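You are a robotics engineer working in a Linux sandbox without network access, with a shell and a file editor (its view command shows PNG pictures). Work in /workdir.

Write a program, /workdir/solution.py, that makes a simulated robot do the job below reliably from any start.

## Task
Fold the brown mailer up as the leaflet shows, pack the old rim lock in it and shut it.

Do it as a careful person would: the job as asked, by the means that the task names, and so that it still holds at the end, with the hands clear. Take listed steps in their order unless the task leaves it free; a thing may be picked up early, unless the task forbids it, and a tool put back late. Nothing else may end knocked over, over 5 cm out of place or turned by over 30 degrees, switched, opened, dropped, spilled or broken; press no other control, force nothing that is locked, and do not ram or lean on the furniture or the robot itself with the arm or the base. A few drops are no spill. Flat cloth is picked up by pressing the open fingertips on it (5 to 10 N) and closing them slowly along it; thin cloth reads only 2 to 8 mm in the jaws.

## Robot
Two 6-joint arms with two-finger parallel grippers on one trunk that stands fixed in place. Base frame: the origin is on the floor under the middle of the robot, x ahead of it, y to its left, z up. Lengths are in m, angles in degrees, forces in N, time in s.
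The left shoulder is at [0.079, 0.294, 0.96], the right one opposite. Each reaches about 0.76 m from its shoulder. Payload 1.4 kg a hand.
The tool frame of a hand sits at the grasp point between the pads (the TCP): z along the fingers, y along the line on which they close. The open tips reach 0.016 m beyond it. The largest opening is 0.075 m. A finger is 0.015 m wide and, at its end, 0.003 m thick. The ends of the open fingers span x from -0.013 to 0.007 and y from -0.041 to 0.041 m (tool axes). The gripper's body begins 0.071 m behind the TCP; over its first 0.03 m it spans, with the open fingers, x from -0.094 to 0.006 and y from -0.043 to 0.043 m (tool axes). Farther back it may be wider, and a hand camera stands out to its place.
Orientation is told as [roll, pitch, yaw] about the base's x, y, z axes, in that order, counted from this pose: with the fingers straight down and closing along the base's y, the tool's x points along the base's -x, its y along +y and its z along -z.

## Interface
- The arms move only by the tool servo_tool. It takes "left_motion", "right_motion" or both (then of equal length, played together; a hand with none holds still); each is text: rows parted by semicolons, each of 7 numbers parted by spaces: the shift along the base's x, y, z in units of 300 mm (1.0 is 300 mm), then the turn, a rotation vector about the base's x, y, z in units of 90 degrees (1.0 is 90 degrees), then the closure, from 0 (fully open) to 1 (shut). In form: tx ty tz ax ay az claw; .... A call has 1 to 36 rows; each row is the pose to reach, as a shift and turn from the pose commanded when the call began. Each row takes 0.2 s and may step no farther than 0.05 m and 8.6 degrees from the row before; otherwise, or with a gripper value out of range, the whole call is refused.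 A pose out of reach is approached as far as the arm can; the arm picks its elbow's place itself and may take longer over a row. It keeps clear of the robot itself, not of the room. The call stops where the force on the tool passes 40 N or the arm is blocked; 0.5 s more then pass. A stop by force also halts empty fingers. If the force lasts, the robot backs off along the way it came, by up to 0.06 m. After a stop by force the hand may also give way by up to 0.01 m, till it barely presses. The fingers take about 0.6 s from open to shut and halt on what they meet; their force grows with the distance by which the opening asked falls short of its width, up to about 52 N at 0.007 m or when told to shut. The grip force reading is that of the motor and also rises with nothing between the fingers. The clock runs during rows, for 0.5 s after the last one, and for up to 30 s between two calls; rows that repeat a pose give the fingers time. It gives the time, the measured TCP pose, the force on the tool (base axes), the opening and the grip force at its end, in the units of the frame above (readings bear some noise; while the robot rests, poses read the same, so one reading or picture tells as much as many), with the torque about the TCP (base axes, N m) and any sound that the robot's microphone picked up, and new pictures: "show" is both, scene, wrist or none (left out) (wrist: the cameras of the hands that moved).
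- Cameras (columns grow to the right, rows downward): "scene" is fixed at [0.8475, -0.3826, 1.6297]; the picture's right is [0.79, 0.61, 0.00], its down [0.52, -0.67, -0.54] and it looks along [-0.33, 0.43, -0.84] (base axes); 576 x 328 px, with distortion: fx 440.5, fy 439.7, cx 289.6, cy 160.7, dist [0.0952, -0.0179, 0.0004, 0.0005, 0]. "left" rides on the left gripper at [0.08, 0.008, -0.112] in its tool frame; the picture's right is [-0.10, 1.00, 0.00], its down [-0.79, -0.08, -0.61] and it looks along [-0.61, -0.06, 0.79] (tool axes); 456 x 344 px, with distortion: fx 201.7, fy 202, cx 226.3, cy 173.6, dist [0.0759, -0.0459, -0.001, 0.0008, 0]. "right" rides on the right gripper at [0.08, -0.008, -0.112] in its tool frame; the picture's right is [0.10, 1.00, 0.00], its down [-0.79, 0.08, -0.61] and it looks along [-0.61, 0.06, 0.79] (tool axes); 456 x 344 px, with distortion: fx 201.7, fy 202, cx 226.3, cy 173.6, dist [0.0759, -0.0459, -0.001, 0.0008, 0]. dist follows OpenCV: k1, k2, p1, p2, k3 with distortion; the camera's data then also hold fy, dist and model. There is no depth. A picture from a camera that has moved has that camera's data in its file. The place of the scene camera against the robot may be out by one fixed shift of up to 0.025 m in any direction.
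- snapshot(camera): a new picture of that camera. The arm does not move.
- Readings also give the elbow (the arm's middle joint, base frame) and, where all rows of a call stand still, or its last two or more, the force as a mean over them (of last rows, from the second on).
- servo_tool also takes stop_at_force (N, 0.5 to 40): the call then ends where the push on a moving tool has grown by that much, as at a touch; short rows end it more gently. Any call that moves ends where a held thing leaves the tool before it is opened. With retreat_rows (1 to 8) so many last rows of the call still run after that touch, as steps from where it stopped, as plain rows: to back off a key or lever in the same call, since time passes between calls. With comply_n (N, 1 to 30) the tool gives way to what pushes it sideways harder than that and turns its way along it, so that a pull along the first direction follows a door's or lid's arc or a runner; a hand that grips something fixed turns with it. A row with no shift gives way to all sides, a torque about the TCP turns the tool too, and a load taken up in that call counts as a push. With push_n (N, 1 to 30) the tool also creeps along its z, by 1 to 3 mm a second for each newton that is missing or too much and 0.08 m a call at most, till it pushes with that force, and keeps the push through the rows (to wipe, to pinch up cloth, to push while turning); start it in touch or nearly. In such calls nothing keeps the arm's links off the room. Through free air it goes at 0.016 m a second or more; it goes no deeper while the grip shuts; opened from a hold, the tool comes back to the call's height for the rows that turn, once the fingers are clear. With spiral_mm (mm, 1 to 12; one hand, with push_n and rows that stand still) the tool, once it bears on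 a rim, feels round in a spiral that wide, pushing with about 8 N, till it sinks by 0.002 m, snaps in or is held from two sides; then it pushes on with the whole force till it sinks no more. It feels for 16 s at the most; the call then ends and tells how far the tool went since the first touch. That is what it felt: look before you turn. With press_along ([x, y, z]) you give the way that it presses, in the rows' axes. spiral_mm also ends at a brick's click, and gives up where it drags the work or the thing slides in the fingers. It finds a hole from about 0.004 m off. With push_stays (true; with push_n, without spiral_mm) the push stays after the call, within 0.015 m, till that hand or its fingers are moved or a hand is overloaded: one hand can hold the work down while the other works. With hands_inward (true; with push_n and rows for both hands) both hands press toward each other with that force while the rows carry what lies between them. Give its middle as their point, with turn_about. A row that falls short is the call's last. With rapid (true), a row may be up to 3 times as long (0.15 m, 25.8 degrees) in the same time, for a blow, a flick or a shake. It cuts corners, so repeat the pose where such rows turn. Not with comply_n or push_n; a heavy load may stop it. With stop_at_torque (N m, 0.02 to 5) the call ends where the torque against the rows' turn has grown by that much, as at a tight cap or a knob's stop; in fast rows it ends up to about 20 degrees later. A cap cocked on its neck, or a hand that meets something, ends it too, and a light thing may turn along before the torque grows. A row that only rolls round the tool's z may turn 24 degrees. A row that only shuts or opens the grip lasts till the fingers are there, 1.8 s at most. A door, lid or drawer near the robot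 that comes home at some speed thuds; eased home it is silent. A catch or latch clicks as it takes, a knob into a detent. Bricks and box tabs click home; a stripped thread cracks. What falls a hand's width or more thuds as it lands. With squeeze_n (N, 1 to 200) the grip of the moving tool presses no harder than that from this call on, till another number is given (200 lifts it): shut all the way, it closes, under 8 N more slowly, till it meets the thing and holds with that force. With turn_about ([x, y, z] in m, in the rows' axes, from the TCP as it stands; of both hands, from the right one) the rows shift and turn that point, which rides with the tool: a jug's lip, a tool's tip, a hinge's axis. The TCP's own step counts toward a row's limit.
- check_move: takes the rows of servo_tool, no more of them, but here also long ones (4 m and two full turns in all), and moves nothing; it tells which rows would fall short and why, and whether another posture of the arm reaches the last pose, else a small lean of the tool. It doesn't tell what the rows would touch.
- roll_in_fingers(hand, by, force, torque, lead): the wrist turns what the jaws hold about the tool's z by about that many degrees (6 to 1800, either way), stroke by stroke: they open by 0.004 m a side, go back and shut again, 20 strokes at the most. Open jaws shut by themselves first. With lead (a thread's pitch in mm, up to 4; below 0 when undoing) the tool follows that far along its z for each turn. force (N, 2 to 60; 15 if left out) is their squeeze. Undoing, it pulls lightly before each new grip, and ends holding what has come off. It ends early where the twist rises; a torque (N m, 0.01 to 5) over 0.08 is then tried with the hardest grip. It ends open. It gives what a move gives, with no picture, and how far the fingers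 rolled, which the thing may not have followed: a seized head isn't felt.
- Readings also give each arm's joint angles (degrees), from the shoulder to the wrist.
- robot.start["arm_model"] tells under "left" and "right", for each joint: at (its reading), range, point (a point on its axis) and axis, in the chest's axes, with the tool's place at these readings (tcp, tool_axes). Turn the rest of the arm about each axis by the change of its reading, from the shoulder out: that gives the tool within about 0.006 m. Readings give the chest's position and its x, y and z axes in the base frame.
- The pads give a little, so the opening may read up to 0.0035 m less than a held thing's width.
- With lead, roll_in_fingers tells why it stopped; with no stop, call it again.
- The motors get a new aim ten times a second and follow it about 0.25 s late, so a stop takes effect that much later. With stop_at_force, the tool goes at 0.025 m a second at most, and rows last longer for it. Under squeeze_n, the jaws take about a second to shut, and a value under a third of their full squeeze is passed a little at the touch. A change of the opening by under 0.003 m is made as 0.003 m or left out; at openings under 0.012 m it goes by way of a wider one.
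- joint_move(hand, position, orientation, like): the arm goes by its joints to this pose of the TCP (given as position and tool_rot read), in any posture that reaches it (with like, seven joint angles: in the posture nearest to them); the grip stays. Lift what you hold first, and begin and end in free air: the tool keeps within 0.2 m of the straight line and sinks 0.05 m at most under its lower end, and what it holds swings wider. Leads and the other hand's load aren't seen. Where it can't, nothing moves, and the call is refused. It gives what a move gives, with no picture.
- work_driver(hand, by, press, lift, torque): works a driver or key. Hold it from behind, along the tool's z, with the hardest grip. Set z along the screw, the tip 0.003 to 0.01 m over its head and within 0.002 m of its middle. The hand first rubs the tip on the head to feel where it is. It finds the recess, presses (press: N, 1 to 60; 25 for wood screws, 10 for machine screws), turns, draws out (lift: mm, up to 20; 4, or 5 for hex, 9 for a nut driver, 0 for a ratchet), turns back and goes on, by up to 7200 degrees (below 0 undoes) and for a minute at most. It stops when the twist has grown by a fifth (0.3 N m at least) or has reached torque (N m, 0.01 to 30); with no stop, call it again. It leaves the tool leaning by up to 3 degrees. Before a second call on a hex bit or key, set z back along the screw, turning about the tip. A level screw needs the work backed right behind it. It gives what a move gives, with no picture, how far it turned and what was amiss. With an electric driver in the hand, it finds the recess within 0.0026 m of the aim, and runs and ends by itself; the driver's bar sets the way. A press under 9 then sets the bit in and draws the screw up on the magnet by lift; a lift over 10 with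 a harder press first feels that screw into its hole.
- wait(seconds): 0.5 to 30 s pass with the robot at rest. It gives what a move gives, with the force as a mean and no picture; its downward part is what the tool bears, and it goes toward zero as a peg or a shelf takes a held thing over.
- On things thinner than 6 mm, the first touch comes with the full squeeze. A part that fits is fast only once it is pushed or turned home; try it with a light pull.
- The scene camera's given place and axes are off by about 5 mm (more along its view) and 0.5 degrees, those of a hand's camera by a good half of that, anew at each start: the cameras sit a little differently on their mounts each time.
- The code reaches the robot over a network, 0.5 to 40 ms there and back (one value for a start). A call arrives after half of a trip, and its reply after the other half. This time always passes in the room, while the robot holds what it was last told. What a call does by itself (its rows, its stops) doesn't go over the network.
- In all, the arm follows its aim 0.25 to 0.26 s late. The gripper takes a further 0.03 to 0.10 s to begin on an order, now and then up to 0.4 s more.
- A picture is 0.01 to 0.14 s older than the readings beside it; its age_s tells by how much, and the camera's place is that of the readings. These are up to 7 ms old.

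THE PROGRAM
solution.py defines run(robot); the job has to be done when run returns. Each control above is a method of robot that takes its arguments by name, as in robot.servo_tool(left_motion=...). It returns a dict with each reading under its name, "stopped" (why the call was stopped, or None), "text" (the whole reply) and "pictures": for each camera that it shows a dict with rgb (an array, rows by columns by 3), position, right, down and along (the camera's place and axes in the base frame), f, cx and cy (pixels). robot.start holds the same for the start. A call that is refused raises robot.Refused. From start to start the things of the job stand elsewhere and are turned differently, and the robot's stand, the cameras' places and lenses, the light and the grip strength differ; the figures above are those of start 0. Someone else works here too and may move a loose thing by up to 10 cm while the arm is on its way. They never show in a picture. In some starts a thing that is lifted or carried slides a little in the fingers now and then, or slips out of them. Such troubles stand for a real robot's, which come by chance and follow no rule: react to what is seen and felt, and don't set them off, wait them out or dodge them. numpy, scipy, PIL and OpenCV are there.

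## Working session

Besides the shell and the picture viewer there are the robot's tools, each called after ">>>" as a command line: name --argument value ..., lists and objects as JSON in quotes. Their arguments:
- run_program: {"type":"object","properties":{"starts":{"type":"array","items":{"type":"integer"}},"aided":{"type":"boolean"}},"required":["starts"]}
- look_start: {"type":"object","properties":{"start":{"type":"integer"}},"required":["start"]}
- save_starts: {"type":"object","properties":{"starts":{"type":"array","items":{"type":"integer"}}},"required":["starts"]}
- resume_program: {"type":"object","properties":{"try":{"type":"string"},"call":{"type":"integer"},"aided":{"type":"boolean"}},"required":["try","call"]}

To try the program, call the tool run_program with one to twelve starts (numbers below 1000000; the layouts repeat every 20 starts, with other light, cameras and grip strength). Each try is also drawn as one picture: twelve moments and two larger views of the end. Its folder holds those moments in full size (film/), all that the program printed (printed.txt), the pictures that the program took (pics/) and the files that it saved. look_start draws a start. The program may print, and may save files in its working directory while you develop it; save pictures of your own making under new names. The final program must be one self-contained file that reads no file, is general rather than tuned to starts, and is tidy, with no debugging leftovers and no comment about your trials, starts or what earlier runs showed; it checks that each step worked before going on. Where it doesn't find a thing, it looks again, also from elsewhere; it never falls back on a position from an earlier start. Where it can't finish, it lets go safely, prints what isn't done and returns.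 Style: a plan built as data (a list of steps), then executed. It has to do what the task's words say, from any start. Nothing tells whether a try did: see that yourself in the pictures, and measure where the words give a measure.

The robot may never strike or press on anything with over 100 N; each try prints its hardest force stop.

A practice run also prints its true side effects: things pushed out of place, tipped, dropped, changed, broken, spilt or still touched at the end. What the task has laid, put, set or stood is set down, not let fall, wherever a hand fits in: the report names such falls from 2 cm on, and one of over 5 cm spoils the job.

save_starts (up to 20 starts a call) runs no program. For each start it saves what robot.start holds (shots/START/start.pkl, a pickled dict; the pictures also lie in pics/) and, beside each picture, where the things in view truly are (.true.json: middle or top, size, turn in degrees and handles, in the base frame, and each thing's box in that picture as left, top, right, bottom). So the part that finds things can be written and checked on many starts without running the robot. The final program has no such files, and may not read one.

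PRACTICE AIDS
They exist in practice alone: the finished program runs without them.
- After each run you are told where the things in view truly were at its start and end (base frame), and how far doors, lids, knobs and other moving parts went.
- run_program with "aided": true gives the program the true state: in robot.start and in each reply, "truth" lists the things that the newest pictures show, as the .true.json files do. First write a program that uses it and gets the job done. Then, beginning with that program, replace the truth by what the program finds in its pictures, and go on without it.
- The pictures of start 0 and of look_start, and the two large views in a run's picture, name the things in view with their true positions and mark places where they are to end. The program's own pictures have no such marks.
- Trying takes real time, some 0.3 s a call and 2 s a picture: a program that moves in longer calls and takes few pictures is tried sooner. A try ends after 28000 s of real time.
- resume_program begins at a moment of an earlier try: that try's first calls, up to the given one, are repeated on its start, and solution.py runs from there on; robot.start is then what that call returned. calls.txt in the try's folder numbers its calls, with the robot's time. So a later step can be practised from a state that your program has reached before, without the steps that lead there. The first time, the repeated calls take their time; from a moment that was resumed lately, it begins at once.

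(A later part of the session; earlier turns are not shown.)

```bash
cd /workdir; cat src/job.py
```

```text
# ---------------------------------------------------------------- the job

FRICTION, SHUT = 0.4, 72
POLE = Block((0, 0, 0), 0.07, 0.07, 1.0)
HOME = {arm: Way((270, 380 * side, 260), DOWN, gap=OPEN) for arm, side in SIDE.items()}
FINELY, CLOSE, NEARBY, ANYWHERE = 0.0025, (0.015, 0.015, 12), (0.12, 0.12, 85), ((0.5, 0.05, 0), (0.33, 0.55, 85))


def moved(before, now, degrees):
    return math.dist(before[:2], now[:2]) > 0.03 or abs(wrap(before[2] - now[2])) > degrees


class Step:
    """A line of the plan. Steps of one stage may come in any order; those of an earlier stage are not gone back to.

    One hand does one of the `work` options while the other does one of the `hold` options. `leaves` gives the
    angles at which creases should then rest. The step is done once the first of them is seen to reach `least`,
    or that less `slack` after the hand has twice felt the card give way."""

    def __init__(self, stage, name, play=None, shape=None, work=(), hold=(), least=0, leaves=None, slack=0):
        self.stage, self.name, self.play, self.shape, self.work, self.hold = stage, name, play, shape, work, hold
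        self.least, self.leaves, self.slack = least, leaves or {}, slack

    def is_done(self, job):
        least = self.least - self.slack * (job.played[self] > 1)
        return self.stage < job.stage or job.mailer[next(iter(self.leaves))] >= least and self not in job.doubted

    def rank(self, job, poses):
        return job.planner().rank(self.work, self.hold, poses)


class Survey(Step):
    """The step that finds everything."""

    def is_done(self, job):
        return job.surveyed


class Clear(Step):
    """The step that makes room to work."""

    def is_done(self, job):
        return not job.crowded


class Fetch(Step):
    """The step that drags the lock to where a hand can take it."""

    def is_done(self, job):
        return job.packed or job.lock_reach(job.lock.pose[None])[0] >= ENOUGH

    def rank(self, job, poses):
        return job.planner(lock=False).rank_drag(self.work, job.lock.pose, job.lock_goal(), poses, job.mailer.own_cloud())


class Pack(Step):
    """The step that takes the lock with one of the `hold` options and sets it down with one of the `work` options."""

    def is_done(self, job):
        return job.packed

    def rank(self, job, poses):
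        return job.planner(lock=False).rank_transfer(self.hold, job.lock.pose, self.work, poses, job.mailer.own_cloud())


class Kink(Step):
    """The step that folds the tuck flap where the lid can then be shut with one of the `hold` options, and leaves the lid open."""

    def is_done(self, job):
        return job.mailer['lid'] >= SHUT or job.mailer['lid'] <= 13 and job.mailer['tuck'] >= self.least

    def rank(self, job, poses):
        best = job.planner().rank(self.work, (), poses)
        best[:, :2] = np.minimum(best[:, :2], job.planner().rank(self.hold, (), poses)[:, :2])
        return best


class Shut(Step):
    """The step that shuts the lid, however often it springs open."""

    def is_done(self, job):
        return job.mailer['lid'] >= SHUT


class Press(Step):
    """The step that makes sure by touch that the lid is down."""

    def is_done(self, job):
        return job.home


class Job:
    def __init__(self, robot):
        self.robot, self.arms = robot, Arms(robot)
        self.eyes = Eyes(self.arms)
        self.mailer, self.lock, self.leaflet = Thing(blank()), Thing(LOCK, side=90, top=90), Thing(LEAFLET, face=63)
        self.surveyed, self.crowded, self.packed, self.home = False, None, False, False
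        self.edge, self.frame, self.sprung, self.busy = np.array([1.0, 0, 0]), {}, {}, set()
        self.stage, self.doubted, self.played, self.dislike = 0, set(), collections.Counter(), collections.Counter()

    def planner(self, lock=True):
        blocks = [POLE, Block(self.leaflet.pose, *LEAFLET_SIZE), Block(self.lock.pose, *LOCK_SIZE)]
        return Planner(self.edge, blocks if lock and not self.packed else blocks[:2], self.dislike)

    # looking

    def survey(self):
        """Finds everything, then looks at the flat blank from several sides to learn how the arms are out of true."""
        views = [self.eyes.view(camera) for camera in CAMERAS]
        self.find_mailer(views)
        self.map_table(views)
        earlier = {arm: [self.arms.aim[arm].joints(arm)] for arm in SIDE}
        for _ in range(4):
            for arm in SIDE:
                self.perch(arm, unlike=earlier[arm])
                earlier[arm].append(self.arms.aim[arm].joints(arm))
            views += self.look(learn=True)
        for view in views:
            view.stand = view.corrected(self.eyes.errors[CAMERAS.index(view.camera)])
        self.map_table(views[3:])
        self.surveyed = True

    def find_mailer(self, views):
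        """Tries the pose that each picture suggests, and keeps the one at which most of the outline shows."""
        def outline(pose):
            self.mailer.pose = pose
            return self.eyes.fit(views, self.mailer, self.doubt(30), rough=views)
        poses = [search(some, 'brown', self.mailer, (0.42, 0.1, 0), (0.26, 0.42, 175), 0.025)[0]
                 for some in [views, *zip(views)]]
        if outline(max(poses, key=outline)) < 130:
            raise Trouble('the mailer is not in sight')

    def map_table(self, views):
        self.edge = table_edge(views, self.mailer)
        along = np.degrees(np.arctan2(self.edge[1], self.edge[0])) - 90
        self.leaflet.pose = search(views, 'white', self.leaflet, (*self.mailer.pose[:2] + 0.35 * self.edge[:2], along),
                                   (0.35, 0.35, 45), 0.025, lambda poses: self.planner().inside(poses) > 300,
                                   self.mailer.shown())[0]
        self.spot_lock(views, *ANYWHERE)

    def screens(self):
        """The faces that may hide the lock."""
        return self.leaflet.shown() + self.mailer.shown()[1:]

    def spot_lock(self, views, centre, spans):
        """Looks for the lock's dark iron, then for its sharp edges. In doubt it lies as it lay."""
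        def on_table(poses):
            return (np.abs(self.planner().inside(poses) - 300) < 290) & (poses[:, 0] > 0.2)
        lock, before, screens = self.lock, self.lock.pose, self.screens()
        rough, score = search(views, 'iron', lock, centre, spans, 0.012, on_table, screens)
        lock.pose, sharpness = search(views, 'bright', lock, (*rough[:2], centre[2]), (0.045, 0.045, 85), FINELY, None, screens)
        if math.dist(before[:2], rough[:2]) < 0.06:
            pose, usual = search(views, 'bright', lock, before, CLOSE, FINELY, None, screens)
            lock.pose = pose if usual > sharpness - 0.05 else lock.pose
        if score > 0.18 and max(cover(views, 'iron', lock, screens), default=0) > 0.3:
            return True
        lock.pose = before
        return False

    def find_lock(self):
        """Looks for the lock where it was, then all over the table and from other places."""
        for spot in (None, self.lock.pose[:2], self.mailer.pose[:2], (0.55, -0.15), (0.55, 0.15), (0.45, 0.4)):
            cameras = CAMERAS
            if spot is not None:
                cameras = 'scene', 'left' if spot[1] > 0 else 'right'
                self.perch(cameras[1], np.array([*spot, TABLE]))
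            views = [self.eyes.view(camera) for camera in cameras]
            if self.spot_lock(views, self.lock.pose, NEARBY) or self.spot_lock(views, *ANYWHERE):
                return
        raise Trouble('the lock is not in sight')

    def doubt(self, shift=10):
        """How far each part of the mailer's state may be off. Creases that are set flat or square count as sure."""
        return np.r_[shift, shift, shift / 2.5, np.where(np.abs((self.mailer.state[3:] + 45) % 90 - 45) < 0.01, 0.001, 5)]

    def middle(self):
        return self.mailer.cloud().mean(0)

    def look(self, watch=(), cameras=CAMERAS, learn=False, spans=(0.12, 0.12, 45)):
        """Brings the mailer's pose, and the angles of the creases to watch, up to date."""
        views, mailer = [self.eyes.view(camera) for camera in cameras], self.mailer
        maps = [(view, view.evidence(self.edge, self.leaflet, self.middle())) for view in views]
        usual, tries = mailer.state.copy(), []
        for pose in (mailer.pose, search(views, 'brown', mailer, mailer.pose, spans, 0.02)[0]):
            mailer.state = usual.copy()
            mailer.pose = pose
            self.eyes.fit(views, mailer, self.doubt(), rough=views if learn else ())
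            for name in [*watch] * 2:
                scan(maps, mailer, [name], range(0, 30, 3) if name == 'base' else range(-60, 125, 6))
                if name == 'base' and mailer['back'] < 45:
                    scan(maps, mailer, ['base', 'back'], range(9, 30, 3))
            tries.append((agreement(maps, mailer) - 1500 * len(tries), mailer.state, [view.play for view in views]))
        _, mailer.state, plays = max(tries, key=lambda entry: entry[0])
        for view, play in zip(views, plays):
            view.play = play
        self.eyes.fit(views, mailer, self.doubt(), rough=views if learn else (), learn=learn)
        if np.median(cover(views, 'brown', mailer) or [1]) < 0.65:
            mailer.state = usual
            raise Trouble('the mailer is not where it was')
        return views

    # moving

    def route(self, arm, end, laden=False):
        """Waypoints through free air to this one, round whatever is in the way, and the least room along them."""
        other, card = self.arms.aim[OTHER[arm]], self.mailer.cloud()
        if laden:
            card = (card + lattice((-35, 35), (-35, 35), (0, 0), count=2)[::2, None]).reshape(-1, 3)
        planner = self.planner(lock=not laden)
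        path, least = planner.route(arm, self.arms.aim[arm].joints(arm), end.joints(arm), (other.tcp, other.axes), card)
        return [end.holding(*forward(arm, q)[:2]) for q in path[2:-1:2]] + [end], least

    def travel(self, arm, end, laden=False, first=True):
        """Takes a hand to a waypoint. If the way is tight, the other hand goes home first, unless it holds on."""
        ways, least = self.route(arm, end, laden)
        if least < 5 and first and OTHER[arm] not in self.busy:
            with contextlib.suppress(Trouble):
                self.travel(OTHER[arm], HOME[OTHER[arm]], first=False)
            ways, least = self.route(arm, end, laden)
        if least < -8:
            raise Trouble(f'no free way for the {arm} hand')
        self.arms.go({arm: ways}, step=45, swing=8, laden=laden)
        self.arms.settle(arm)

    def perch(self, arm, target=None, avoid=(), unlike=()):
        """Takes a hand out of the way, to where its camera sees the mailer or another target."""
        others, target = stack([self.arms.aim[OTHER[arm]], *avoid]), self.middle() if target is None else target
        scene = np.array(self.robot.start['pictures']['scene']['position'])
        q, score = self.planner().perches(arm, target, others, self.mailer.cloud(), scene)
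        if len(unlike):
            score += np.linalg.norm((q[:, None] - unlike) * (1, 1, 1, 1, 1.5, 0.7), axis=-1).min(1) / 2
        else:
            score -= np.abs(q - self.arms.aim[arm].joints(arm)).max(1) / 6
        self.travel(arm, HOME[arm].holding(*forward(arm, q[score.argmax()])[:2]) if len(q) else HOME[arm])

    def make_way(self, arm, ways):
        """Sends the other hand elsewhere if this one would come near it."""
        other = self.arms.aim[OTHER[arm]]
        if not self.busy and arms_apart(*(stack(ways), (other.tcp, other.axes))[::SIDE[arm]]).min() < 55:
            self.perch(OTHER[arm], avoid=ways[::max(len(ways) // 5, 1)] + ways[-1:])

    def approach(self, arm, way):
        """Goes to a waypoint near the mailer, and takes the mailer's pose from there as this hand's frame."""
        before = self.mailer.pose
        self.travel(arm, way.on(before))
        self.look()
        self.frame[arm] = self.mailer.pose
        if moved(before, self.mailer.pose, 12):
            raise Trouble('the mailer has moved')

    def do(self, paths, **options):
        """Runs through waypoints given in each hand's frame. Tells the miss at the last one that insists."""
        return self.arms.track({arm: [way.on(self.frame[arm]) for way in ([ways] if isinstance(ways, Way) else ways)]
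                                for arm, ways in paths.items()}, **options)

    def take(self, arm, option, then=()):
        """Presses on the mailer or pinches a wall of it."""
        above, near, at, firm = option.ways
        self.make_way(arm, [way.on(self.mailer.pose) for way in option.ways] + list(then))
        self.approach(arm, above)
        self.do({arm: near}, step=20)
        if near.gap > at.gap:
            self.do({arm: at.but(gap=near.gap)}, step=10)
            if not 0.8 < self.arms.grip(arm, 0, 40) < 7:
                raise Trouble('the fingers missed the card')
        self.do({arm: [at, firm]}, step=8)
        self.busy.add(arm)
        self.sprung = {name: self.mailer[name] for name in option.keeps}
        self.mailer.bend(option.keeps)

    def release(self, options):
        """Lets go of what these options hold, and takes the hands away."""
        self.arms.go({arm: self.arms.where(arm) for arm in options})
        for arm, option in options.items():
            if option.ways[1].gap:
                self.arms.grip(arm, option.ways[1].gap)
        self.do({arm: option.ways[1::-1] for arm, option in options.items()})
        self.mailer.bend(self.sprung)
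        self.sprung, self.busy = {}, set()
        for arm in options:
            self.perch(arm)

    def drag(self, ways, route, load=0.0):
        """Takes each hand's waypoint along a route of poses, pushing on against the table's friction."""
        paths = {}
        for arm, way in ways.items():
            path, drag = [way.on(pose) for pose in (self.frame[arm], *route)], FRICTION * (load - way.push[2])
            pushes = [way.push + drag * unit(b.at - a.at) for a, b in zip(path, path[1:])]
            paths[arm] = [each.but(push=push) for each, push in zip(path, pushes + pushes[-1:])]
            self.frame[arm] = route[-1]
        self.arms.go(paths, step=15 if drag else 25, lead=0.07)
        for arm in paths if drag else ():
            self.arms.track({arm: [paths[arm][-1].but(insist=3)]}, within=4, lead=0.08)

    def carry(self, options, route, end):
        """Slides the mailer along a route; empty and held by a wall, it is lifted a little."""
        ways = {arm: option.ways[-1] for arm, option in options.items()}
        for arm, option in options.items():
            self.take(arm, option, [ways[arm].on(pose) for pose in route] + [option.ways[0].on(route[-1])])
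        self.drag({arm: way.by(0, 0, 0 if way.push.any() or self.packed else 4) for arm, way in ways.items()},
                  route, LOCK_WEIGHT * self.packed)
        self.mailer.pose = end
        self.release(options)
        self.look(['base'] if 8 < self.mailer['back'] < 45 else [])
< truncated lines 307-359 >
...flat else HIGH_TOWS if self.packed else TOWS
        poses, cost, first_leg = planner.trips(self.mailer.pose, step.shape, grasps, 90 if flat else 180)
        some = np.flatnonzero(np.isfinite(cost))
        ranks = step.rank(self, poses[some])
        score = 2 * ranks[:, 0] - cost[some] - 3 * planner.toll(poses[some], step.shape)
        going = reached = ranks[:, 1] > ENOUGH
        if not reached.any() and self.crowded is None and not self.packed:
            self.crowded = True
            raise Trouble('the lock may be in the way')
        if not (ranks[:, 1] > -5).any():
            raise Trouble('no place to work within reach')
        for before, later in zip(steps, steps[1:7]):
            going = reached if later.stage > before.stage else going
            within = going.copy()
            if going.any():
                within[going] = later.rank(self, poses[some[going]])[:, 1] > ENOUGH + 5
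            score, reached = score + 12 * within, reached & within
        index, goal = some[score.argmax()], poses[some[score.argmax()]]
        if ranks[score.argmax(), 1] < ENOUGH + 6:
            near = goal + lattice(*[(-500 * size, 500 * size) for size in STEPS], count=5)
            goal = near[np.argmax(2 * step.rank(self, near)[:, 0] - 3 * planner.toll(near, step.shape))]
        return first_leg(index, goal)

    # the steps

    def stroke(self, arm, ways, hold):
        """Runs through the waypoints while the holding hand leans against their push, unless that would bend the front wall."""
        firm, share = hold.ways[-1], np.array([0.6, 0.6, 0]) * ('front' not in hold.keeps)
        return self.do({arm: ways, OTHER[arm]: [firm.but(push=firm.push - share * way.push) for way in ways]}, step=15)

    def fold(self, step, arm, work, hold):
        self.take(OTHER[arm], hold)
        self.approach(arm, work.ways[0])
        self.do({arm: work.ways[1]}, step=20)
        deeper = 6 * (step in self.doubted)
        miss = self.stroke(arm, [way.by(*deeper * unit(way.push)) if way.stay else way for way in work.ways[2:]], hold)
        if miss > 22 + deeper:
            raise Trouble('the card did not give way')
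        self.played[step] += 1
        self.doubted.discard(step)
        self.finish(step, arm, hold)
        astray = max(abs(self.mailer[name] - angle) for name, angle in step.leaves.items())
        if self.played[step] == 1 and any(way.stay for way in work.ways) and (miss > 7 or astray > 20):
            self.doubted.add(step)

    def finish(self, step, arm, hold=None, watch=True):
        """Takes the hands away, and sees how the creases have come to rest."""
        self.mailer.bend({name: angle for name, angle in step.leaves.items() if name not in self.sprung})
        self.perch(arm)
        if hold:
            self.release({OTHER[arm]: hold})
        self.mailer.bend(step.leaves)
        self.look(step.leaves if watch else ())

    def roll(self, step, arm, work, hold):
        """Tips the mailer to get under a side flap, rolls the wall over, and presses it home."""
        other, firm, side = OTHER[arm], hold.ways[-1], np.sign(work.ways[0].at[0])
        self.take(other, hold)
        self.approach(arm, work.ways[0])
        ways = second_roll(work.ways, side) if self.played[step] else work.ways
        self.played[step] += 1
        self.do({other: tipped(firm, side)})
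        self.do({arm: ways[1:3]}, step=20)
        self.do({other: [tipped(firm, side, 2), firm]}, step=8)
        self.stroke(arm, ways[3:-1], hold)
        clicks, astride = self.arms.clicks, work.ways[-1].by(0, 0, 4)
        self.do({arm: astride})
        for squeeze in (6, 9, 12):
            if self.arms.grip(arm, 0) < 5.5:
                raise Trouble('the side wall is not between the fingers')
            wall, low = self.arms.where(arm).at[:2], astride.by(0, 0, -18).but(push=(0, 0, -3 - 1.2 * squeeze))
            self.do({arm: astride.but(push=0.8 * low.push)}, dwell=3, squeeze_n=squeeze)
            self.do({arm: low}, step=3, dwell=3)
            self.do({arm: [low.slack().but(gap=14), astride.but(gap=18, insist=2)]}, dwell=2, squeeze_n=200)
            if self.arms.clicks > clicks:
                break
        top = astride.on(self.frame[arm]).but(at=(*wall - 3 * unit(wall - 1000 * self.frame[arm][:2]), 51))
        self.arms.track({arm: [top.but(gap=25, insist=2).by(0, 0, 18)]}, dwell=3)
        if self.arms.clicks > clicks:
            self.arms.go({arm: top.by(0, 0, 15)}, dwell=3)
            self.arms.go({arm: [top, top.but(push=(0, 0, -10))]}, step=5, dwell=3)
            self.arms.go({arm: top})
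        self.arms.go({arm: top.by(0, 0, 40)})
        self.finish(step, arm, hold, watch=self.arms.clicks == clicks)

    def lift_lock(self, arm, grasp, then):
        self.reach_lock(arm, grasp.ways, then)
        self.do({arm: grasp.ways}, step=20)
        if abs(self.arms.grip(arm, 0) - 1000 * LOCK_SIZE[1]) > 6:
            raise Trouble('the fingers missed the lock')
        self.do({arm: loaded(grasp.ways[0])}, step=20, laden=True)

    def lower_lock(self, arm, put, pose):
        self.frame[arm] = pose
        self.do({arm: loaded(put.ways[0]).but(insist=3)}, laden=True)
        self.do({arm: [*map(loaded, put.ways[1:]), put.ways[-1].but(gap=0)]}, step=10, laden=True)
        if self.arms.where(arm).at[2] > 22 or self.arms.width(arm) < 45:
            raise Trouble('the lock did not come down where it should')
        self.arms.grip(arm, put.ways[-1].gap)
        self.do({arm: put.ways[0]}, step=20)
        self.lock.pose = pose

    def set_aside(self):
        """Puts the lock down far from where it lies and from the mailer."""
        self.find_lock()
        poses = self.lock.pose + lattice((-240, 240), (-240, 240), (-60000, 60000), count=13)
        poses = poses[bare([self.eyes.view(camera) for camera in CAMERAS], poses)]
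        arm, grasp, pose = self.planner(lock=False).aside(LOCK_GRASPS, self.lock.pose, poses, self.mailer.cloud())
        if arm:
            self.lift_lock(arm, grasp, [way.on(pose) for way in grasp.ways])
            self.travel(arm, loaded(grasp.ways[0]).on(pose), laden=True)
            self.lower_lock(arm, grasp, pose)
            self.find_lock()
            self.perch(arm)
        self.crowded = False

    def pack(self, step, arm, put, grasp):
        """Lifts the lock by its sides and sets it down on the floor of the tray."""
        self.lift_lock(arm, grasp, [way.on(self.mailer.pose) for way in put.ways])
        self.travel(arm, loaded(put.ways[0]).on(self.mailer.pose), laden=True)
        self.look()
        self.lower_lock(arm, put, self.mailer.pose)
        self.check_lock()
        self.perch(arm)
        views = self.look()
        if self.packed:
            self.lock.pose = search(views, 'bright', self.lock, self.mailer.pose, (0.035, 0.008, 8), FINELY, None,
                                    self.screens())[0]
            if abs(self.lock_place()[0]) > 9:
                self.shift_lock(arm, put, -self.lock_place()[0])

    def shift_lock(self, arm, put, shift):
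        """Moves the lock along the tray, out from under where a wing comes down."""
        here, there = ([way.by(sign * shift / 2, 0, 0) for way in put.ways] for sign in (-1, 1))
        self.approach(arm, here[0])
        self.do({arm: here}, step=15)
        if abs(self.arms.grip(arm, 0) - 1000 * LOCK_SIZE[1]) > 6:
            raise Trouble('the fingers missed the lock')
        self.do({arm: [loaded(way).by(0, 0, 10) for way in (here[-1], there[-1])]}, step=8)
        self.do({arm: there[-1].but(gap=0)}, step=8)
        self.arms.grip(arm, there[-1].gap)
        self.do({arm: there[0]}, step=20)
        self.perch(arm)
        self.look()

    def lock_place(self):
        """Where the lock lies along and across the tray."""
        return (spin(2, -self.mailer.pose[2]) @ (self.lock.state[:3] - self.mailer.state[:3]))[:2]

    def in_tray(self):
        return (np.abs(self.lock_place()) < (45, 30)).all()

    def check_lock(self):
        """Sees whether the lock lies in the tray where it was set down, or else where it is."""
        views = [self.eyes.view(camera) for camera in CAMERAS]
        if not self.in_tray() or max(cover(views, 'iron', self.lock, self.screens()), default=0) < 0.4:
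            self.find_lock()
        self.packed = self.in_tray()

    def reach_lock(self, arm, ways, then=()):
        """Goes to the first waypoint over the lock, and takes the lock's pose from there as this hand's frame."""
        before = self.lock.pose
        self.make_way(arm, [way.on(before) for way in ways] + list(then))
        self.travel(arm, lifted(ways[0], 30).on(before))
        views = [self.eyes.view(camera) for camera in CAMERAS]
        if not self.spot_lock(views, before, NEARBY) or moved(before, self.lock.pose, 25):
            raise Trouble('the lock has moved')
        own = [views[CAMERAS.index(arm)]]
        self.frame[arm] = self.lock.pose = search(own, 'bright', self.lock, self.lock.pose, CLOSE, FINELY)[0]

    def fetch(self, step, arm, work, _):
        """Drags the lock a little nearer with a fingertip."""
        leg = LEG * unit(self.lock_goal() - self.lock.pose)
        self.reach_lock(arm, work.ways)
        self.do({arm: work.ways}, step=10, lead=0.07)
        self.drag({arm: work.ways[-1]}, [self.lock.pose + leg], LOCK_WEIGHT)
        self.lock.pose = self.lock.pose + leg
        self.release({arm: work})

    def kink(self, step, arm, work, _):
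        """Folds the tuck flap, taking it where it stands if an earlier try has left it bent."""
        lid, tuck = (self.mailer['lid'], self.mailer['tuck']) if self.mailer['lid'] + self.mailer['tuck'] > 15 else (0, 0)
        start = [way.about(on_lid(0, 0, 0, 0), (min(tuck, 70 - lid), 0, 0)).about((0, BACK, 49.5), (lid, 0, 0))
                 for way in work.ways[:2]]
        self.make_way(arm, [way.on(self.mailer.pose) for way in start + work.ways])
        self.approach(arm, start[0])
        self.do({arm: start[1]}, step=15)
        if not 0.8 < self.arms.grip(arm, 0) < 7:
            raise Trouble('the fingers missed the tuck flap')
        self.do({arm: work.ways[3:-2]}, step=10)
        self.arms.grip(arm, work.ways[-2].gap)
        self.do({arm: work.ways[-1]}, step=15)
        self.finish(step, arm)

    def shut(self, step, arm, work, _):
        """Leads the lid home, and checks on the way that it follows."""
        self.make_way(arm, [way.on(self.mailer.pose) for way in work.ways])
        self.approach(arm, work.ways[0])
        for way in work.ways[1:-5]:
            if self.do({arm: way}, step=12) > 10:
                raise Trouble('the lid did not follow')
        for way in work.ways[-5:]:
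            self.do({arm: way}, step=12, dwell=2)
        self.finish(step, arm)

    def press(self, step, arm, work, _):
        """Presses on the lid, and feels whether it lies level with the walls."""
        self.take(arm, work)
        self.home = self.arms.where(arm).at[2] < work.ways[-1].at[2] + 8
        self.release({arm: work})

    # the plan

    def pending(self, plan):
        return [step for step in plan if not step.is_done(self)]

    def work_off(self, plan):
        """Does the first step that is not done, again and again, till none is left or one keeps failing."""
        tries = collections.Counter()
        while steps := self.pending(plan):
            tries[steps[0], len(steps)] += 1
            if tries[steps[0], len(steps)] > (9 if isinstance(steps[0], Fetch) else 5):
                return
            try:
                self.attempt(plan, steps, tries[steps[0], len(steps)] > 1)
            except Trouble as trouble:
                print(f'{steps[0].name}: {trouble}')
                self.let_go()

    def attempt(self, plan, steps, again):
        """Does one step, after a new look if it is a second try or the lock's turn."""
        if not steps[0].work:
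            return steps[0].play(self)
        if again:
            self.look([name for step in steps if step.stage == steps[0].stage for name in step.leaves], spans=(0.2, 0.2, 80))
        if not steps[0].leaves:
            self.check_lock()
        if steps := self.pending(plan):
            self.stage = max(self.stage, steps[0].stage)
            step, arm, work, hold = self.station(steps)
            self.dislike[work] += 4 * bool(step.leaves)
            step.play(self, step, arm, work, hold)


SLIDES, TOWS, HIGH_TOWS = slides(), tows(15, FRONT - 5), tows(31, FRONT)
NUDGES = [pin(Way((0, 0, 20), hand(toward + camera, lean, toward)), 10, lean / 20) for toward in range(0, 360, 30)
          for camera, lean in ((180, 20), (90, 20), (270, 20), (180, 40), (90, 40), (270, 40), (90, 55), (270, 55))]
SWAYS = list(itertools.product((15, 5, 25, 35, 45), FLIPS))
LOCK_GRASPS = [lock_grasp(flip, sway) for sway, flip in SWAYS]

PLAN = [
    Survey(0, 'find the mailer, the lock and the leaflet', Job.survey),
    Clear(0, 'set the lock aside if it is in the way', Job.set_aside),
    Step(1, 'break the back crease', Job.fold, WHOLE, break_back_crease((40, -40)), press((30, -30), 64, 8, 270, (20, 0, 40)),
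          7, {'back': 15, 'base': 0}),
    Step(2, 'raise the front wall', Job.fold, WHOLE, raise_front_wall((40, -40)), press((30, -30), 16, 18, 270, (20, 0, 40)),
         45, {'front': 64, 'base': 8}, slack=15),
    Step(3, 'raise the back wall', Job.fold, WHOLE, back_wall((30, -30)), press((30, -30), -18, 14, 90, (35,)),
         65, {'back': 89, 'base': 0, 'lid': -21, 'left back ear': -42, 'right back ear': -42}),
    *(Step(4, f'fold the {half} {end} ear in', Job.fold, WALLED, ear(side), front_grips(side),
           60, {f'{half} {end} ear': 90})
      for end, ear in (('back', back_ear), ('front', front_ear)) for half, side in HALVES.items()),
    *(Step(5, f'roll the {half} side wall over', Job.roll, WALLED, side_wall(side), tipping_grips(side),
           72, dict.fromkeys((f'{half} outer', f'{half} top', f'{half} inner', 'front', 'back'), 90))
      for half, side in HALVES.items()),
    Fetch(6, 'bring the lock within reach', Job.fetch, TRAY, NUDGES),
    Pack(7, 'pack the lock', Job.pack, TRAY, [lock_grasp(flip, sway, (0, 3, 3), 64) for sway, flip in SWAYS], LOCK_GRASPS),
    *(Step(8, f'fold the {half} wing in', Job.fold, TRAY, wing(side), lid_pinch((-25 * side, -45 * side)),
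           72, {f'{half} wing': 91, 'lid': -9})
      for half, side in HALVES.items()),
    Kink(9, 'fold the tuck flap', Job.kink, TRAY, kink_tuck(), shut_lid(), 54, {'tuck': 65, 'lid': -16}),
    Shut(10, 'shut the lid', Job.shut, TRAY, shut_lid(), leaves={'lid': 91, 'tuck': 88}),
    Press(11, 'press the lid home', Job.press, TRAY, fingertip(0, -28, 51), leaves={'lid': 91}),
]


def run(robot):
    job = Job(robot)
    job.work_off(PLAN)
    undone = [step.name for step in job.pending(PLAN)]
    print('Not done: ' + ', '.join(undone) if undone else 'The lock is packed and the mailer is shut.')
```

```bash
cd /workdir; sed -n 305,362p src/job.py
```

```text
        self.release(options)
        self.look(['base'] if 8 < self.mailer['back'] < 45 else [])

    def let_go(self):
        """Sets down what is carried, opens the hands and draws them clear."""
        self.mailer.bend(self.sprung)
        self.sprung, self.busy = {}, set()
        for arm in SIDE:
            self.arms.relax(arm)
            way, width = self.arms.aim[arm], self.arms.width(arm)
            with contextlib.suppress(Trouble):
                if width - way.gap > 40:
                    way = way.but(at=(*way.at[:2], 6))
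                    self.arms.go({arm: way}, step=10, stop_at_force=12)
            with contextlib.suppress(Trouble):
                if way.at[2] < 200:
                    self.arms.go({arm: self.arms.where(arm)})
                    self.arms.grip(arm, min(width + 25 * (width > 0.8), OPEN))
                    back = self.arms.aim[arm].by(*way.axes[:, 2] * -30)
                    self.arms.go({arm: [back, back.by(0, 0, 60)]}, step=15)
        for arm in SIDE:
            with contextlib.suppress(Trouble):
                self.perch(arm, unlike=[self.arms.aim[arm].joints(arm)][self.surveyed:])

    # choosing where to work

    def lock_reach(self, poses):
        return np.max([self.planner(lock=False).margins(arm, LOCK_GRASPS, poses) for arm in SIDE], (0, 1))

    def lock_goal(self):
        """The nearest place where a hand can take the lock, if possible by a way that is clear of the mailer."""
        pose, (c, s) = self.lock.pose, cs(np.arange(0, 360, 15))
        shifts = np.concatenate([far * np.column_stack([c, s, 0 * c]) for far in np.arange(0.04, 0.3, 0.03)])
        spots = np.insert(np.linspace(pose, pose + shifts, 5)[1:, :, :2], 2, TABLE, -1)
        clear = np.clip(1000 * cKDTree(self.mailer.cloud()).query(spots)[0].min(0) - 75, -5, 0)
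        score = np.minimum(self.lock_reach(pose + shifts), 35) + np.minimum(self.planner().inside(spots).min(0) - 70, 0)
        return pose + shifts[np.argmax(score + clear - 100 * np.linalg.norm(shifts, axis=1))]

    def station(self, steps):
        """Slides the mailer till a step of the first stage is within reach. Gives it, its arm and its options."""
        first = [step for step in steps if step.stage == steps[0].stage]
        for carries in range(10):
            rank, step = max(((step.rank(self, self.mailer.pose[None])[0], step) for step in first), key=lambda pair: pair[0][0])
            if rank[1] >= min(ENOUGH, 14 - 2 * carries):
                side, i, j = rank[2:].astype(int)
                return step, list(SIDE)[side], step.work[i], step.hold[j] if step.hold else None
            self.carry(*self.trip(steps))
        raise Trouble('no place to work within reach')

    def trip(self, steps):
        """The first leg of a trip to where the first of the steps, and many of the next, are within reach."""
        if not self.packed:
            self.spot_lock([self.eyes.view(camera) for camera in CAMERAS], self.lock.pose, NEARBY)
        planner, step, flat = self.planner(), steps[0], steps[0].stage <= 2
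        grasps = SLIDES if flat else HIGH_TOWS if self.packed else TOWS
        poses, cost, first_leg = planner.trips(self.mailer.pose, step.shape, grasps, 90 if flat else 180)
        some = np.flatnonzero(np.isfinite(cost))
        ranks = step.rank(self, poses[some])
```

```bash
cd /workdir; cat src/moves.py
```

```text
# ---------------------------------------------------------------- the hands' moves, in the mailer's frame

FLIPS = (1, -1)
SET = 6.0
SWEEPS = [(180, 45, 1, 15), (160, 45, 1, 0), (200, 45, 1, 30), (180, 45, -1, 30), (135, 45, 1, -15)]
SWEPT = (0, 35, 65, 95, 115)


def lifted(way, by=70):
    return way.slack().by(0, 0, by)


def lift_edge(u, hinge, radius, angles, axes, moment=190, depth=10, insist=0):
    """The flat of the fingers carries the free edge of a panel up, as it turns about a crease along u."""
    return [Way((u, hinge - radius * c + depth, radius * s - 5 - 1.3 * depth), axes, np.array([0, s, c]) * moment / radius,
                insist=insist) for c, s in zip(*cs(angles))]


def push_round(u, hinge, radius, angles, axes, moment=190, height=1.5, insist=0):
    """The fingertips push a panel round a crease along u."""
    return [Way((u, hinge - radius * c - 4 * s, height + radius * s - 4 * c), axes, np.array([0, s, c]) * moment / radius,
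                insist=insist) for c, s in zip(*cs(angles))]


def eased(ways):
    """Back along these waypoints, just clear of the card as it springs after the fingers."""
    return [way.slack().by(*unit(way.push) * -8) for way in ways[::-1]]


def pin(way, force, cost, **keeps):
    return Option([lifted(way, 90), lifted(way, 12), way, way.but(push=(0, 0, -force))], cost, **keeps)


def press(places, v, force, toward, leans, sways=(10, 30, -15)):
    """Ways to pin the card to the table with the fingertips, their flat lying along the creases."""
    return [pin(Way((u, v, 3), blade(toward, lean, flip, sway)), force, abs(sway - 10) / 20 + k, base=0)
            for u in places for k, lean in enumerate(leans) for flip in FLIPS for sway in sways]


def fingertip(u, v, z=3):
    """Ways to press on a level panel with the shut fingers."""
    return [pin(Way((u, v, z), hand(camera, sway, camera + 180)), 8, abs(sway - 15) / 10)
            for camera in range(0, 360, 45) for sway in (10, 25, 38, -15)]


def slides():
    """One hand only shifts the flat blank; it takes two, far apart, to turn it. It lags behind the fingers."""
    left, right, lid, middle = fingertip(-120, 0), fingertip(120, 0), fingertip(0, 160), fingertip(0, 0)
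    pairs = (left, right), (lid, right), (left, lid), (lid, middle), (middle, lid)
    return ([Grasp({arm: options}, 2, False, (0.78, 0.78, 1)) for arm in SIDE for options in (middle, lid)]
            + [Grasp(dict(zip(SIDE, pair)), 2 + k, True, (0.75, 0.75, 0.62)) for k, pair in enumerate(pairs)])


def pinch(places, force=0, lowest=15, v=FRONT - 5):
    """Ways to take the front wall between the fingers and to hold it upright, pressing down with a force."""
    options = []
    for u, flip, (sway, z) in itertools.product(places, FLIPS, ((10, 15), (30, 15), (-10, 15), (-20, 28), (42, 28))):
        z = max(z, lowest)
        breadth = (48 - z) * np.tan(np.radians([-max(sway, 0), 45 - sway])) + (-7, 5)
        if np.abs(u + flip * breadth).max() < 74:
            way = Way((u, v, z), blade(90, 0, flip, sway))
            wide, cost = way.but(gap=OPEN), abs(sway - 15) / 10 + (z - lowest) / 3
            options.append(Option([wide.by(0, 0, 90 - z), wide, way, way.but(push=(0, 0, -force))], cost, front=90))
    return options


def tows(lowest, v):
    return [Grasp({arm: [option]}, option.cost) for arm in SIDE for option in pinch((25, -25, 45, -45), 0, lowest, v)]


def front_grips(side, force=6):
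    """Pinches that leave one side of the mailer free."""
    return pinch((-25 * side, -44 * side, -58 * side), force)


def tipped(way, side, angle=13):
    return way.slack().about((-END * side, 0, 0), (0, -angle * side, 0))


def tipping_grips(side):
    options = front_grips(side, 10)
    for option in options:
        option.keys.append(tipped(option.ways[-1], side))
    return options


def from_below(places):
    """The ways in under the front wall, where it overhangs the table's edge."""
    for u, lean, flip, sway in itertools.product(places, (45, 32), FLIPS, (10, 25, -10, -25, 32)):
        axes, cost = blade(90, lean, flip, sway), abs(sway - 10) / 20 + (45 - lean) / 2
        above = Way((u, -111, 50), blade(90, 20, flip, sway))
        yield u, [above, above.by(0, 0, -68), Way((u, -90, -20), axes)], axes, cost


def break_back_crease(places):
    options = []
    for u, ways, axes, cost in from_below(places):
        up = lift_edge(u, BACK, 146.5, (10, 20, 31), axes) + lift_edge(u, BACK, 146.5, [44], axes, insist=3)
        options.append(Option(ways + up + eased(up[:3]) + [ways[0].by(0, 0, -35), ways[0]], cost))
    return options


def raise_front_wall(places):
    options = []
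    for u, ways, axes, cost in from_below(places):
        over = push_round(u, FRONT, 37, (55, 75, 95, 115), axes, insist=7)
        ways += lift_edge(u, FRONT, 47.5, (10, 25), axes) + lift_edge(u, FRONT, 47.5, [42], axes, insist=5)
        ways += over[:-1] + [over[-1].but(stay=3)] + eased(over[:-1])
        options.append(Option(ways + [Way((u, -95, 35), axes), Way((u, -100, 70), axes)], cost))
        options[-1].keys.append(over[0].but(push=1.8 * over[0].push))
    return options


def back_wall(places):
    """The fingers first swing the lid up by its edge, then come in low behind it and push the wall far past square."""
    options = []
    for u, lean, flip, sway in itertools.product(places, (45, 30), FLIPS, (10, 30, -15)):
        axes = blade(90, lean, flip, sway)
        low, up = Way((u, -260, 13), axes), push_round(u, FRONT, 165, (78, 95, 112), axes)
        over = push_round(u, FRONT, 44, (65, 90, 112, 132, 150, 169), axes, insist=18)
        steep = low.but(axes=blade(90, 15, flip, sway))
        ways = [steep.by(0, -5, 97), steep, *lift_edge(u, FRONT, 185, (14, 30, 47, 62), axes), *up, *eased(up[:2])]
        ways += [low.by(0, 70, 110), low.by(0, 45, 0), low.by(0, 160, 3), *over[:-1], over[-1].but(stay=2 * SET)]
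        ways += [*eased(over[2:5]), Way((u, -70, 60), axes), Way((u, -115, 110), axes), Way((u, -135, 210), axes)]
        options.append(Option(ways, (45 - lean) / 10 + abs(sway - 10) / 20).mirror(y=-1))
    return options


def sweep(axes, start, angles, force=1.5, insist=0, reach=32):
    """The shut fingers sweep a flap round an upright crease at the front right, far past square, so that it stays in."""
    ways = [Way(start, axes).by(50, 0, 60), Way(start, axes)]
    for angle, c, s in zip(angles, *cs(angles)):
        way = Way((85 + min(32 * c, reach), FRONT + 32 * s, 16), axes, np.array([-s, c, 0]) * force, insist=insist)
        ways.append(way.slack() if angle < 0 else way)
    return ways[:-1] + [ways[-1].but(insist=4, stay=SET), ways[-2].slack().by(25, -5, 45), ways[-2].slack().by(80, 0, 85)]


def front_ear(side):
    shapes = SWEEPS + [(180, 30, 1, 15), (160, 30, 1, 0), (135, 30, 1, -15), (200, 30, 1, 22)]
    return [Option(sweep(blade(*shape), (112, -90, 16), (-45, *SWEPT, 138)), k / 4).mirror(side) for k, shape in enumerate(shapes)]


def back_sweeps(last, reach=32):
    """Sweeps that are held to their arc, so that the fingers do not slide along the flap into its crease."""
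    return [sweep(blade(*shape), (100, -108, 16), (-72, -40, *SWEPT, last), 2.3, 3.5, reach)
            for shape in SWEEPS + [(200, 45, -1, 15)]]


def back_ear(side):
    """The sweep bends the back wall outward, where its ears would prop the side walls, so it is pushed upright again."""
    options = []
    for k, ways in enumerate(back_sweeps(137)):
        behind, round_back = ways[1].but(at=(80, FRONT - 30, 16)), [way.slack() for way in ways[-4:2:-1]]
        against = behind.but(at=(78, FRONT - 5, 16), push=(0, 2.5, 0))
        options.append(Option(ways[:-2] + round_back + [behind, *[against] * 3, behind, ways[0]], k / 4).mirror(side, -1))
    return options


def side_wall(side):
    """The fingers raise a side flap, roll its inner wall over, and squeeze the two walls together."""
    options = []
    for lean, sway in itertools.product((45, 30), (30, 20, 40)):
        def axes(now):
            return blade(90, now, 1, sway)
        ways = [Way((-15, -235, 80), axes(lean)), Way((-15, -215, 20), axes(lean)), Way((-15, -163, 15), axes(lean))]
        ways += lift_edge(0, -END, 102, (35, 50, 65), axes(lean), 110, 18)
        ways += push_round(0, -END, 86, (80, 92), axes(30), 110)
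        for way, gap in zip(push_round(0, -END, 38, (120, 150, 180), axes(20), 110, 49.7), (0, 30, 52)):
            ways.append(way.but(gap=gap, finger=1))
        last = ways[-1]
        ways += [last.but(at=(0, -54, 36), axes=axes(10), push=(0, -2, -3)),
                 last.but(at=(0, -60, 20), axes=axes(0), push=(0, -2.5, -2))]
        ways.append(Way((0, -85, 24), axes(0)))
        options.append(Option([way.on((0, 0, 90)) for way in ways], (45 - lean) / 10 + abs(sway - 30) / 10).mirror(side))
        options[-1].keys.append(lifted(options[-1].ways[-1], 60))
    return options


def second_roll(ways, side):
    """A side flap that has been bent is raised by its outer wall, and the fingers come round to take it from outside."""
    def at(like, u, z, inward=0, upward=0, **changes):
        return like.slack().but(at=(u * side, 0, z), push=(-inward * side, 0, upward), **changes)
    wide = ways[6].but(gap=60, finger=-ways[-2].finger)
    under = [at(ways[2], 132, 14), at(ways[2], 122, 20, 3, 4, insist=4), at(ways[2], 110, 32, 4, 2.5, insist=4),
             at(ways[6], 92, 38, 5, insist=4), at(ways[6], 88, 60, 2)]
    around = [ways[8].slack(), at(ways[6], 150, 85), at(wide, 145, 20), at(wide, 115, 28, 2, 1), at(wide, 94, 33, 3, insist=3)]
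    narrow = [way.but(gap=gap) for way, gap in zip(ways[-4:], (46, 40, 34, 0))]
    return ways[:2] + under + ways[7:10] + around + narrow


def lock_grasp(flip, sway, floor=(0, 0, 0), gap=OPEN):
    """Down onto the lock from above, the fingers closing across its width."""
    way = Way(floor, blade(90, 0, flip, sway), gap=gap).by(0, 0, 4)
    return Option([way.by(0, 0, 75), way.by(0, 0, 30), way], abs(sway - 15) / 10)


def loaded(way):
    return way.but(gap=0, push=(0, 0, LOCK_WEIGHT))


def lid_pinch(places, force=6):
    """Ways to take the lid between the fingers from above and to hold it upright."""
    options = []
    for u, flip, sway in itertools.product(places, FLIPS, (10, 30, -10)):
        way = Way((u, BACK, 126), blade(90, 0, flip, sway))
        wide = way.by(0, 22, 0).but(gap=OPEN)
        options.append(Option([wide.by(0, 26, 85), wide, way, way.but(push=(0, 0, -force))], abs(sway - 15) / 10, lid=0))
    return options


def wing(side):
    """Like the sweep of a back ear, higher up and nearer to the crease."""
    return [Option([way.by(-8, 0, 90) for way in ways], k / 4).mirror(side, -1) for k, ways in enumerate(back_sweeps(132, 26))]


def on_lid(lid, tuck, along, out):
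    """The point `along` the tuck flap from its crease (below 0: along the lid) and `out` from its middle plane."""
    (c, s), (fc, fs) = cs(lid), cs(lid + tuck * (along > 0))
    return np.array([0, BACK - 95.5 * s - along * fs + out * fc, 49.5 + 95.5 * c + along * fc + out * fs])


def corner(sway):
    """How far a fingertip's corner reaches beyond its middle."""
    return 7.5 * abs(cs(sway)[1])


def kink_tuck():
    """The fingers take the tuck flap and turn it forward. Pressed down and leaning back, the lid keeps the tray from tipping."""
    options = []
    for flip, sway in itertools.product(FLIPS, (10, 25, -10, 40)):
        def at(lid, tuck, force=0):
            return Way(on_lid(lid, tuck, 18 + corner(sway), 0), blade(90, lid + tuck, flip, sway), (0, 0, -force))
        wide, last = at(0, 0).but(gap=OPEN), at(-16, 66).but(gap=36)
        options.append(Option([wide.by(0, 0, 50), wide, at(0, 0), at(-14, 5, 3), at(-28, 22, 6), at(-37, 52, 7), at(-35, 86, 8),
                               at(-33, 114, 8).but(insist=1, stay=3), at(-27, 92, 5), at(-16, 66), last,
                               last.by(*last.axes[:, 2] * -50)], abs(sway - 15) / 10))
    return options


def shut_lid():
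    """One finger brings the lid forward and the other folds the tuck flap. Astride both, they lead it in behind the front wall."""
    options = []
    for flip, sway in itertools.product(FLIPS, (10, 25, -10, 40)):
        def astride(lid, tuck, lean, inward=0.0, onward=0.0):
            point, (c, s), (fc, fs) = on_lid(lid, tuck, 33, 1.5), cs(lean), cs(tuck)
            push = inward * unit([0, BACK, 49.5] - point) + onward * unit(on_lid(lid + 1, tuck, 33, 1.5) - point)
            gap = (1.5 + 33 * fs - 1.5 * fc) / cs(lid - lean)[0]
            return Way(point - corner(sway) * np.array([0, s, -c]), blade(90, lean, flip, sway), push, gap, -flip, 4 * (tuck > 110))

        def behind(lid, lean, gap, force, depth=28):
            c, s = cs(lid)
            return Way(on_lid(lid, 0, -depth, 1.5), blade(90, lean, flip, sway), (0, -force * c, -force * s), gap, flip)
        over, last = astride(6, 61, -30, 0, 1.3).but(gap=39), behind(90, 0, 55, 0)
        first = over.slack().by(0, 68, 0)
        ways = [first.by(0, 0, 50), first.but(insist=1), over.by(0, 30, 0), over, astride(7, 78, -27, 2, 1.5).but(gap=39),
                astride(8, 92, -24, 3, 1.6).but(gap=39), astride(10, 106, -20, 3.6, 1.7).but(gap=39),
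                astride(14, 116, -16, 3.4, 1.9), astride(26, 116, -4, 2.4, 2.6),
                astride(38, 116, 8, 1.5, 3.4), astride(50, 116, 20, 0.9, 3.9), astride(60, 116, 30, 0.5, 3.9),
                astride(70, 116, 40, 0.3, 3.1), behind(72, 5, 48, 3), behind(82, 0, 55, 4), behind(90, 0, 55, 6),
                last.by(0, 0, 25), last.by(0, 0, 80)]
        options.append(Option(ways, abs(sway - 15) / 10))
        options[-1].keys += ways[-6:-2]
    return options
```

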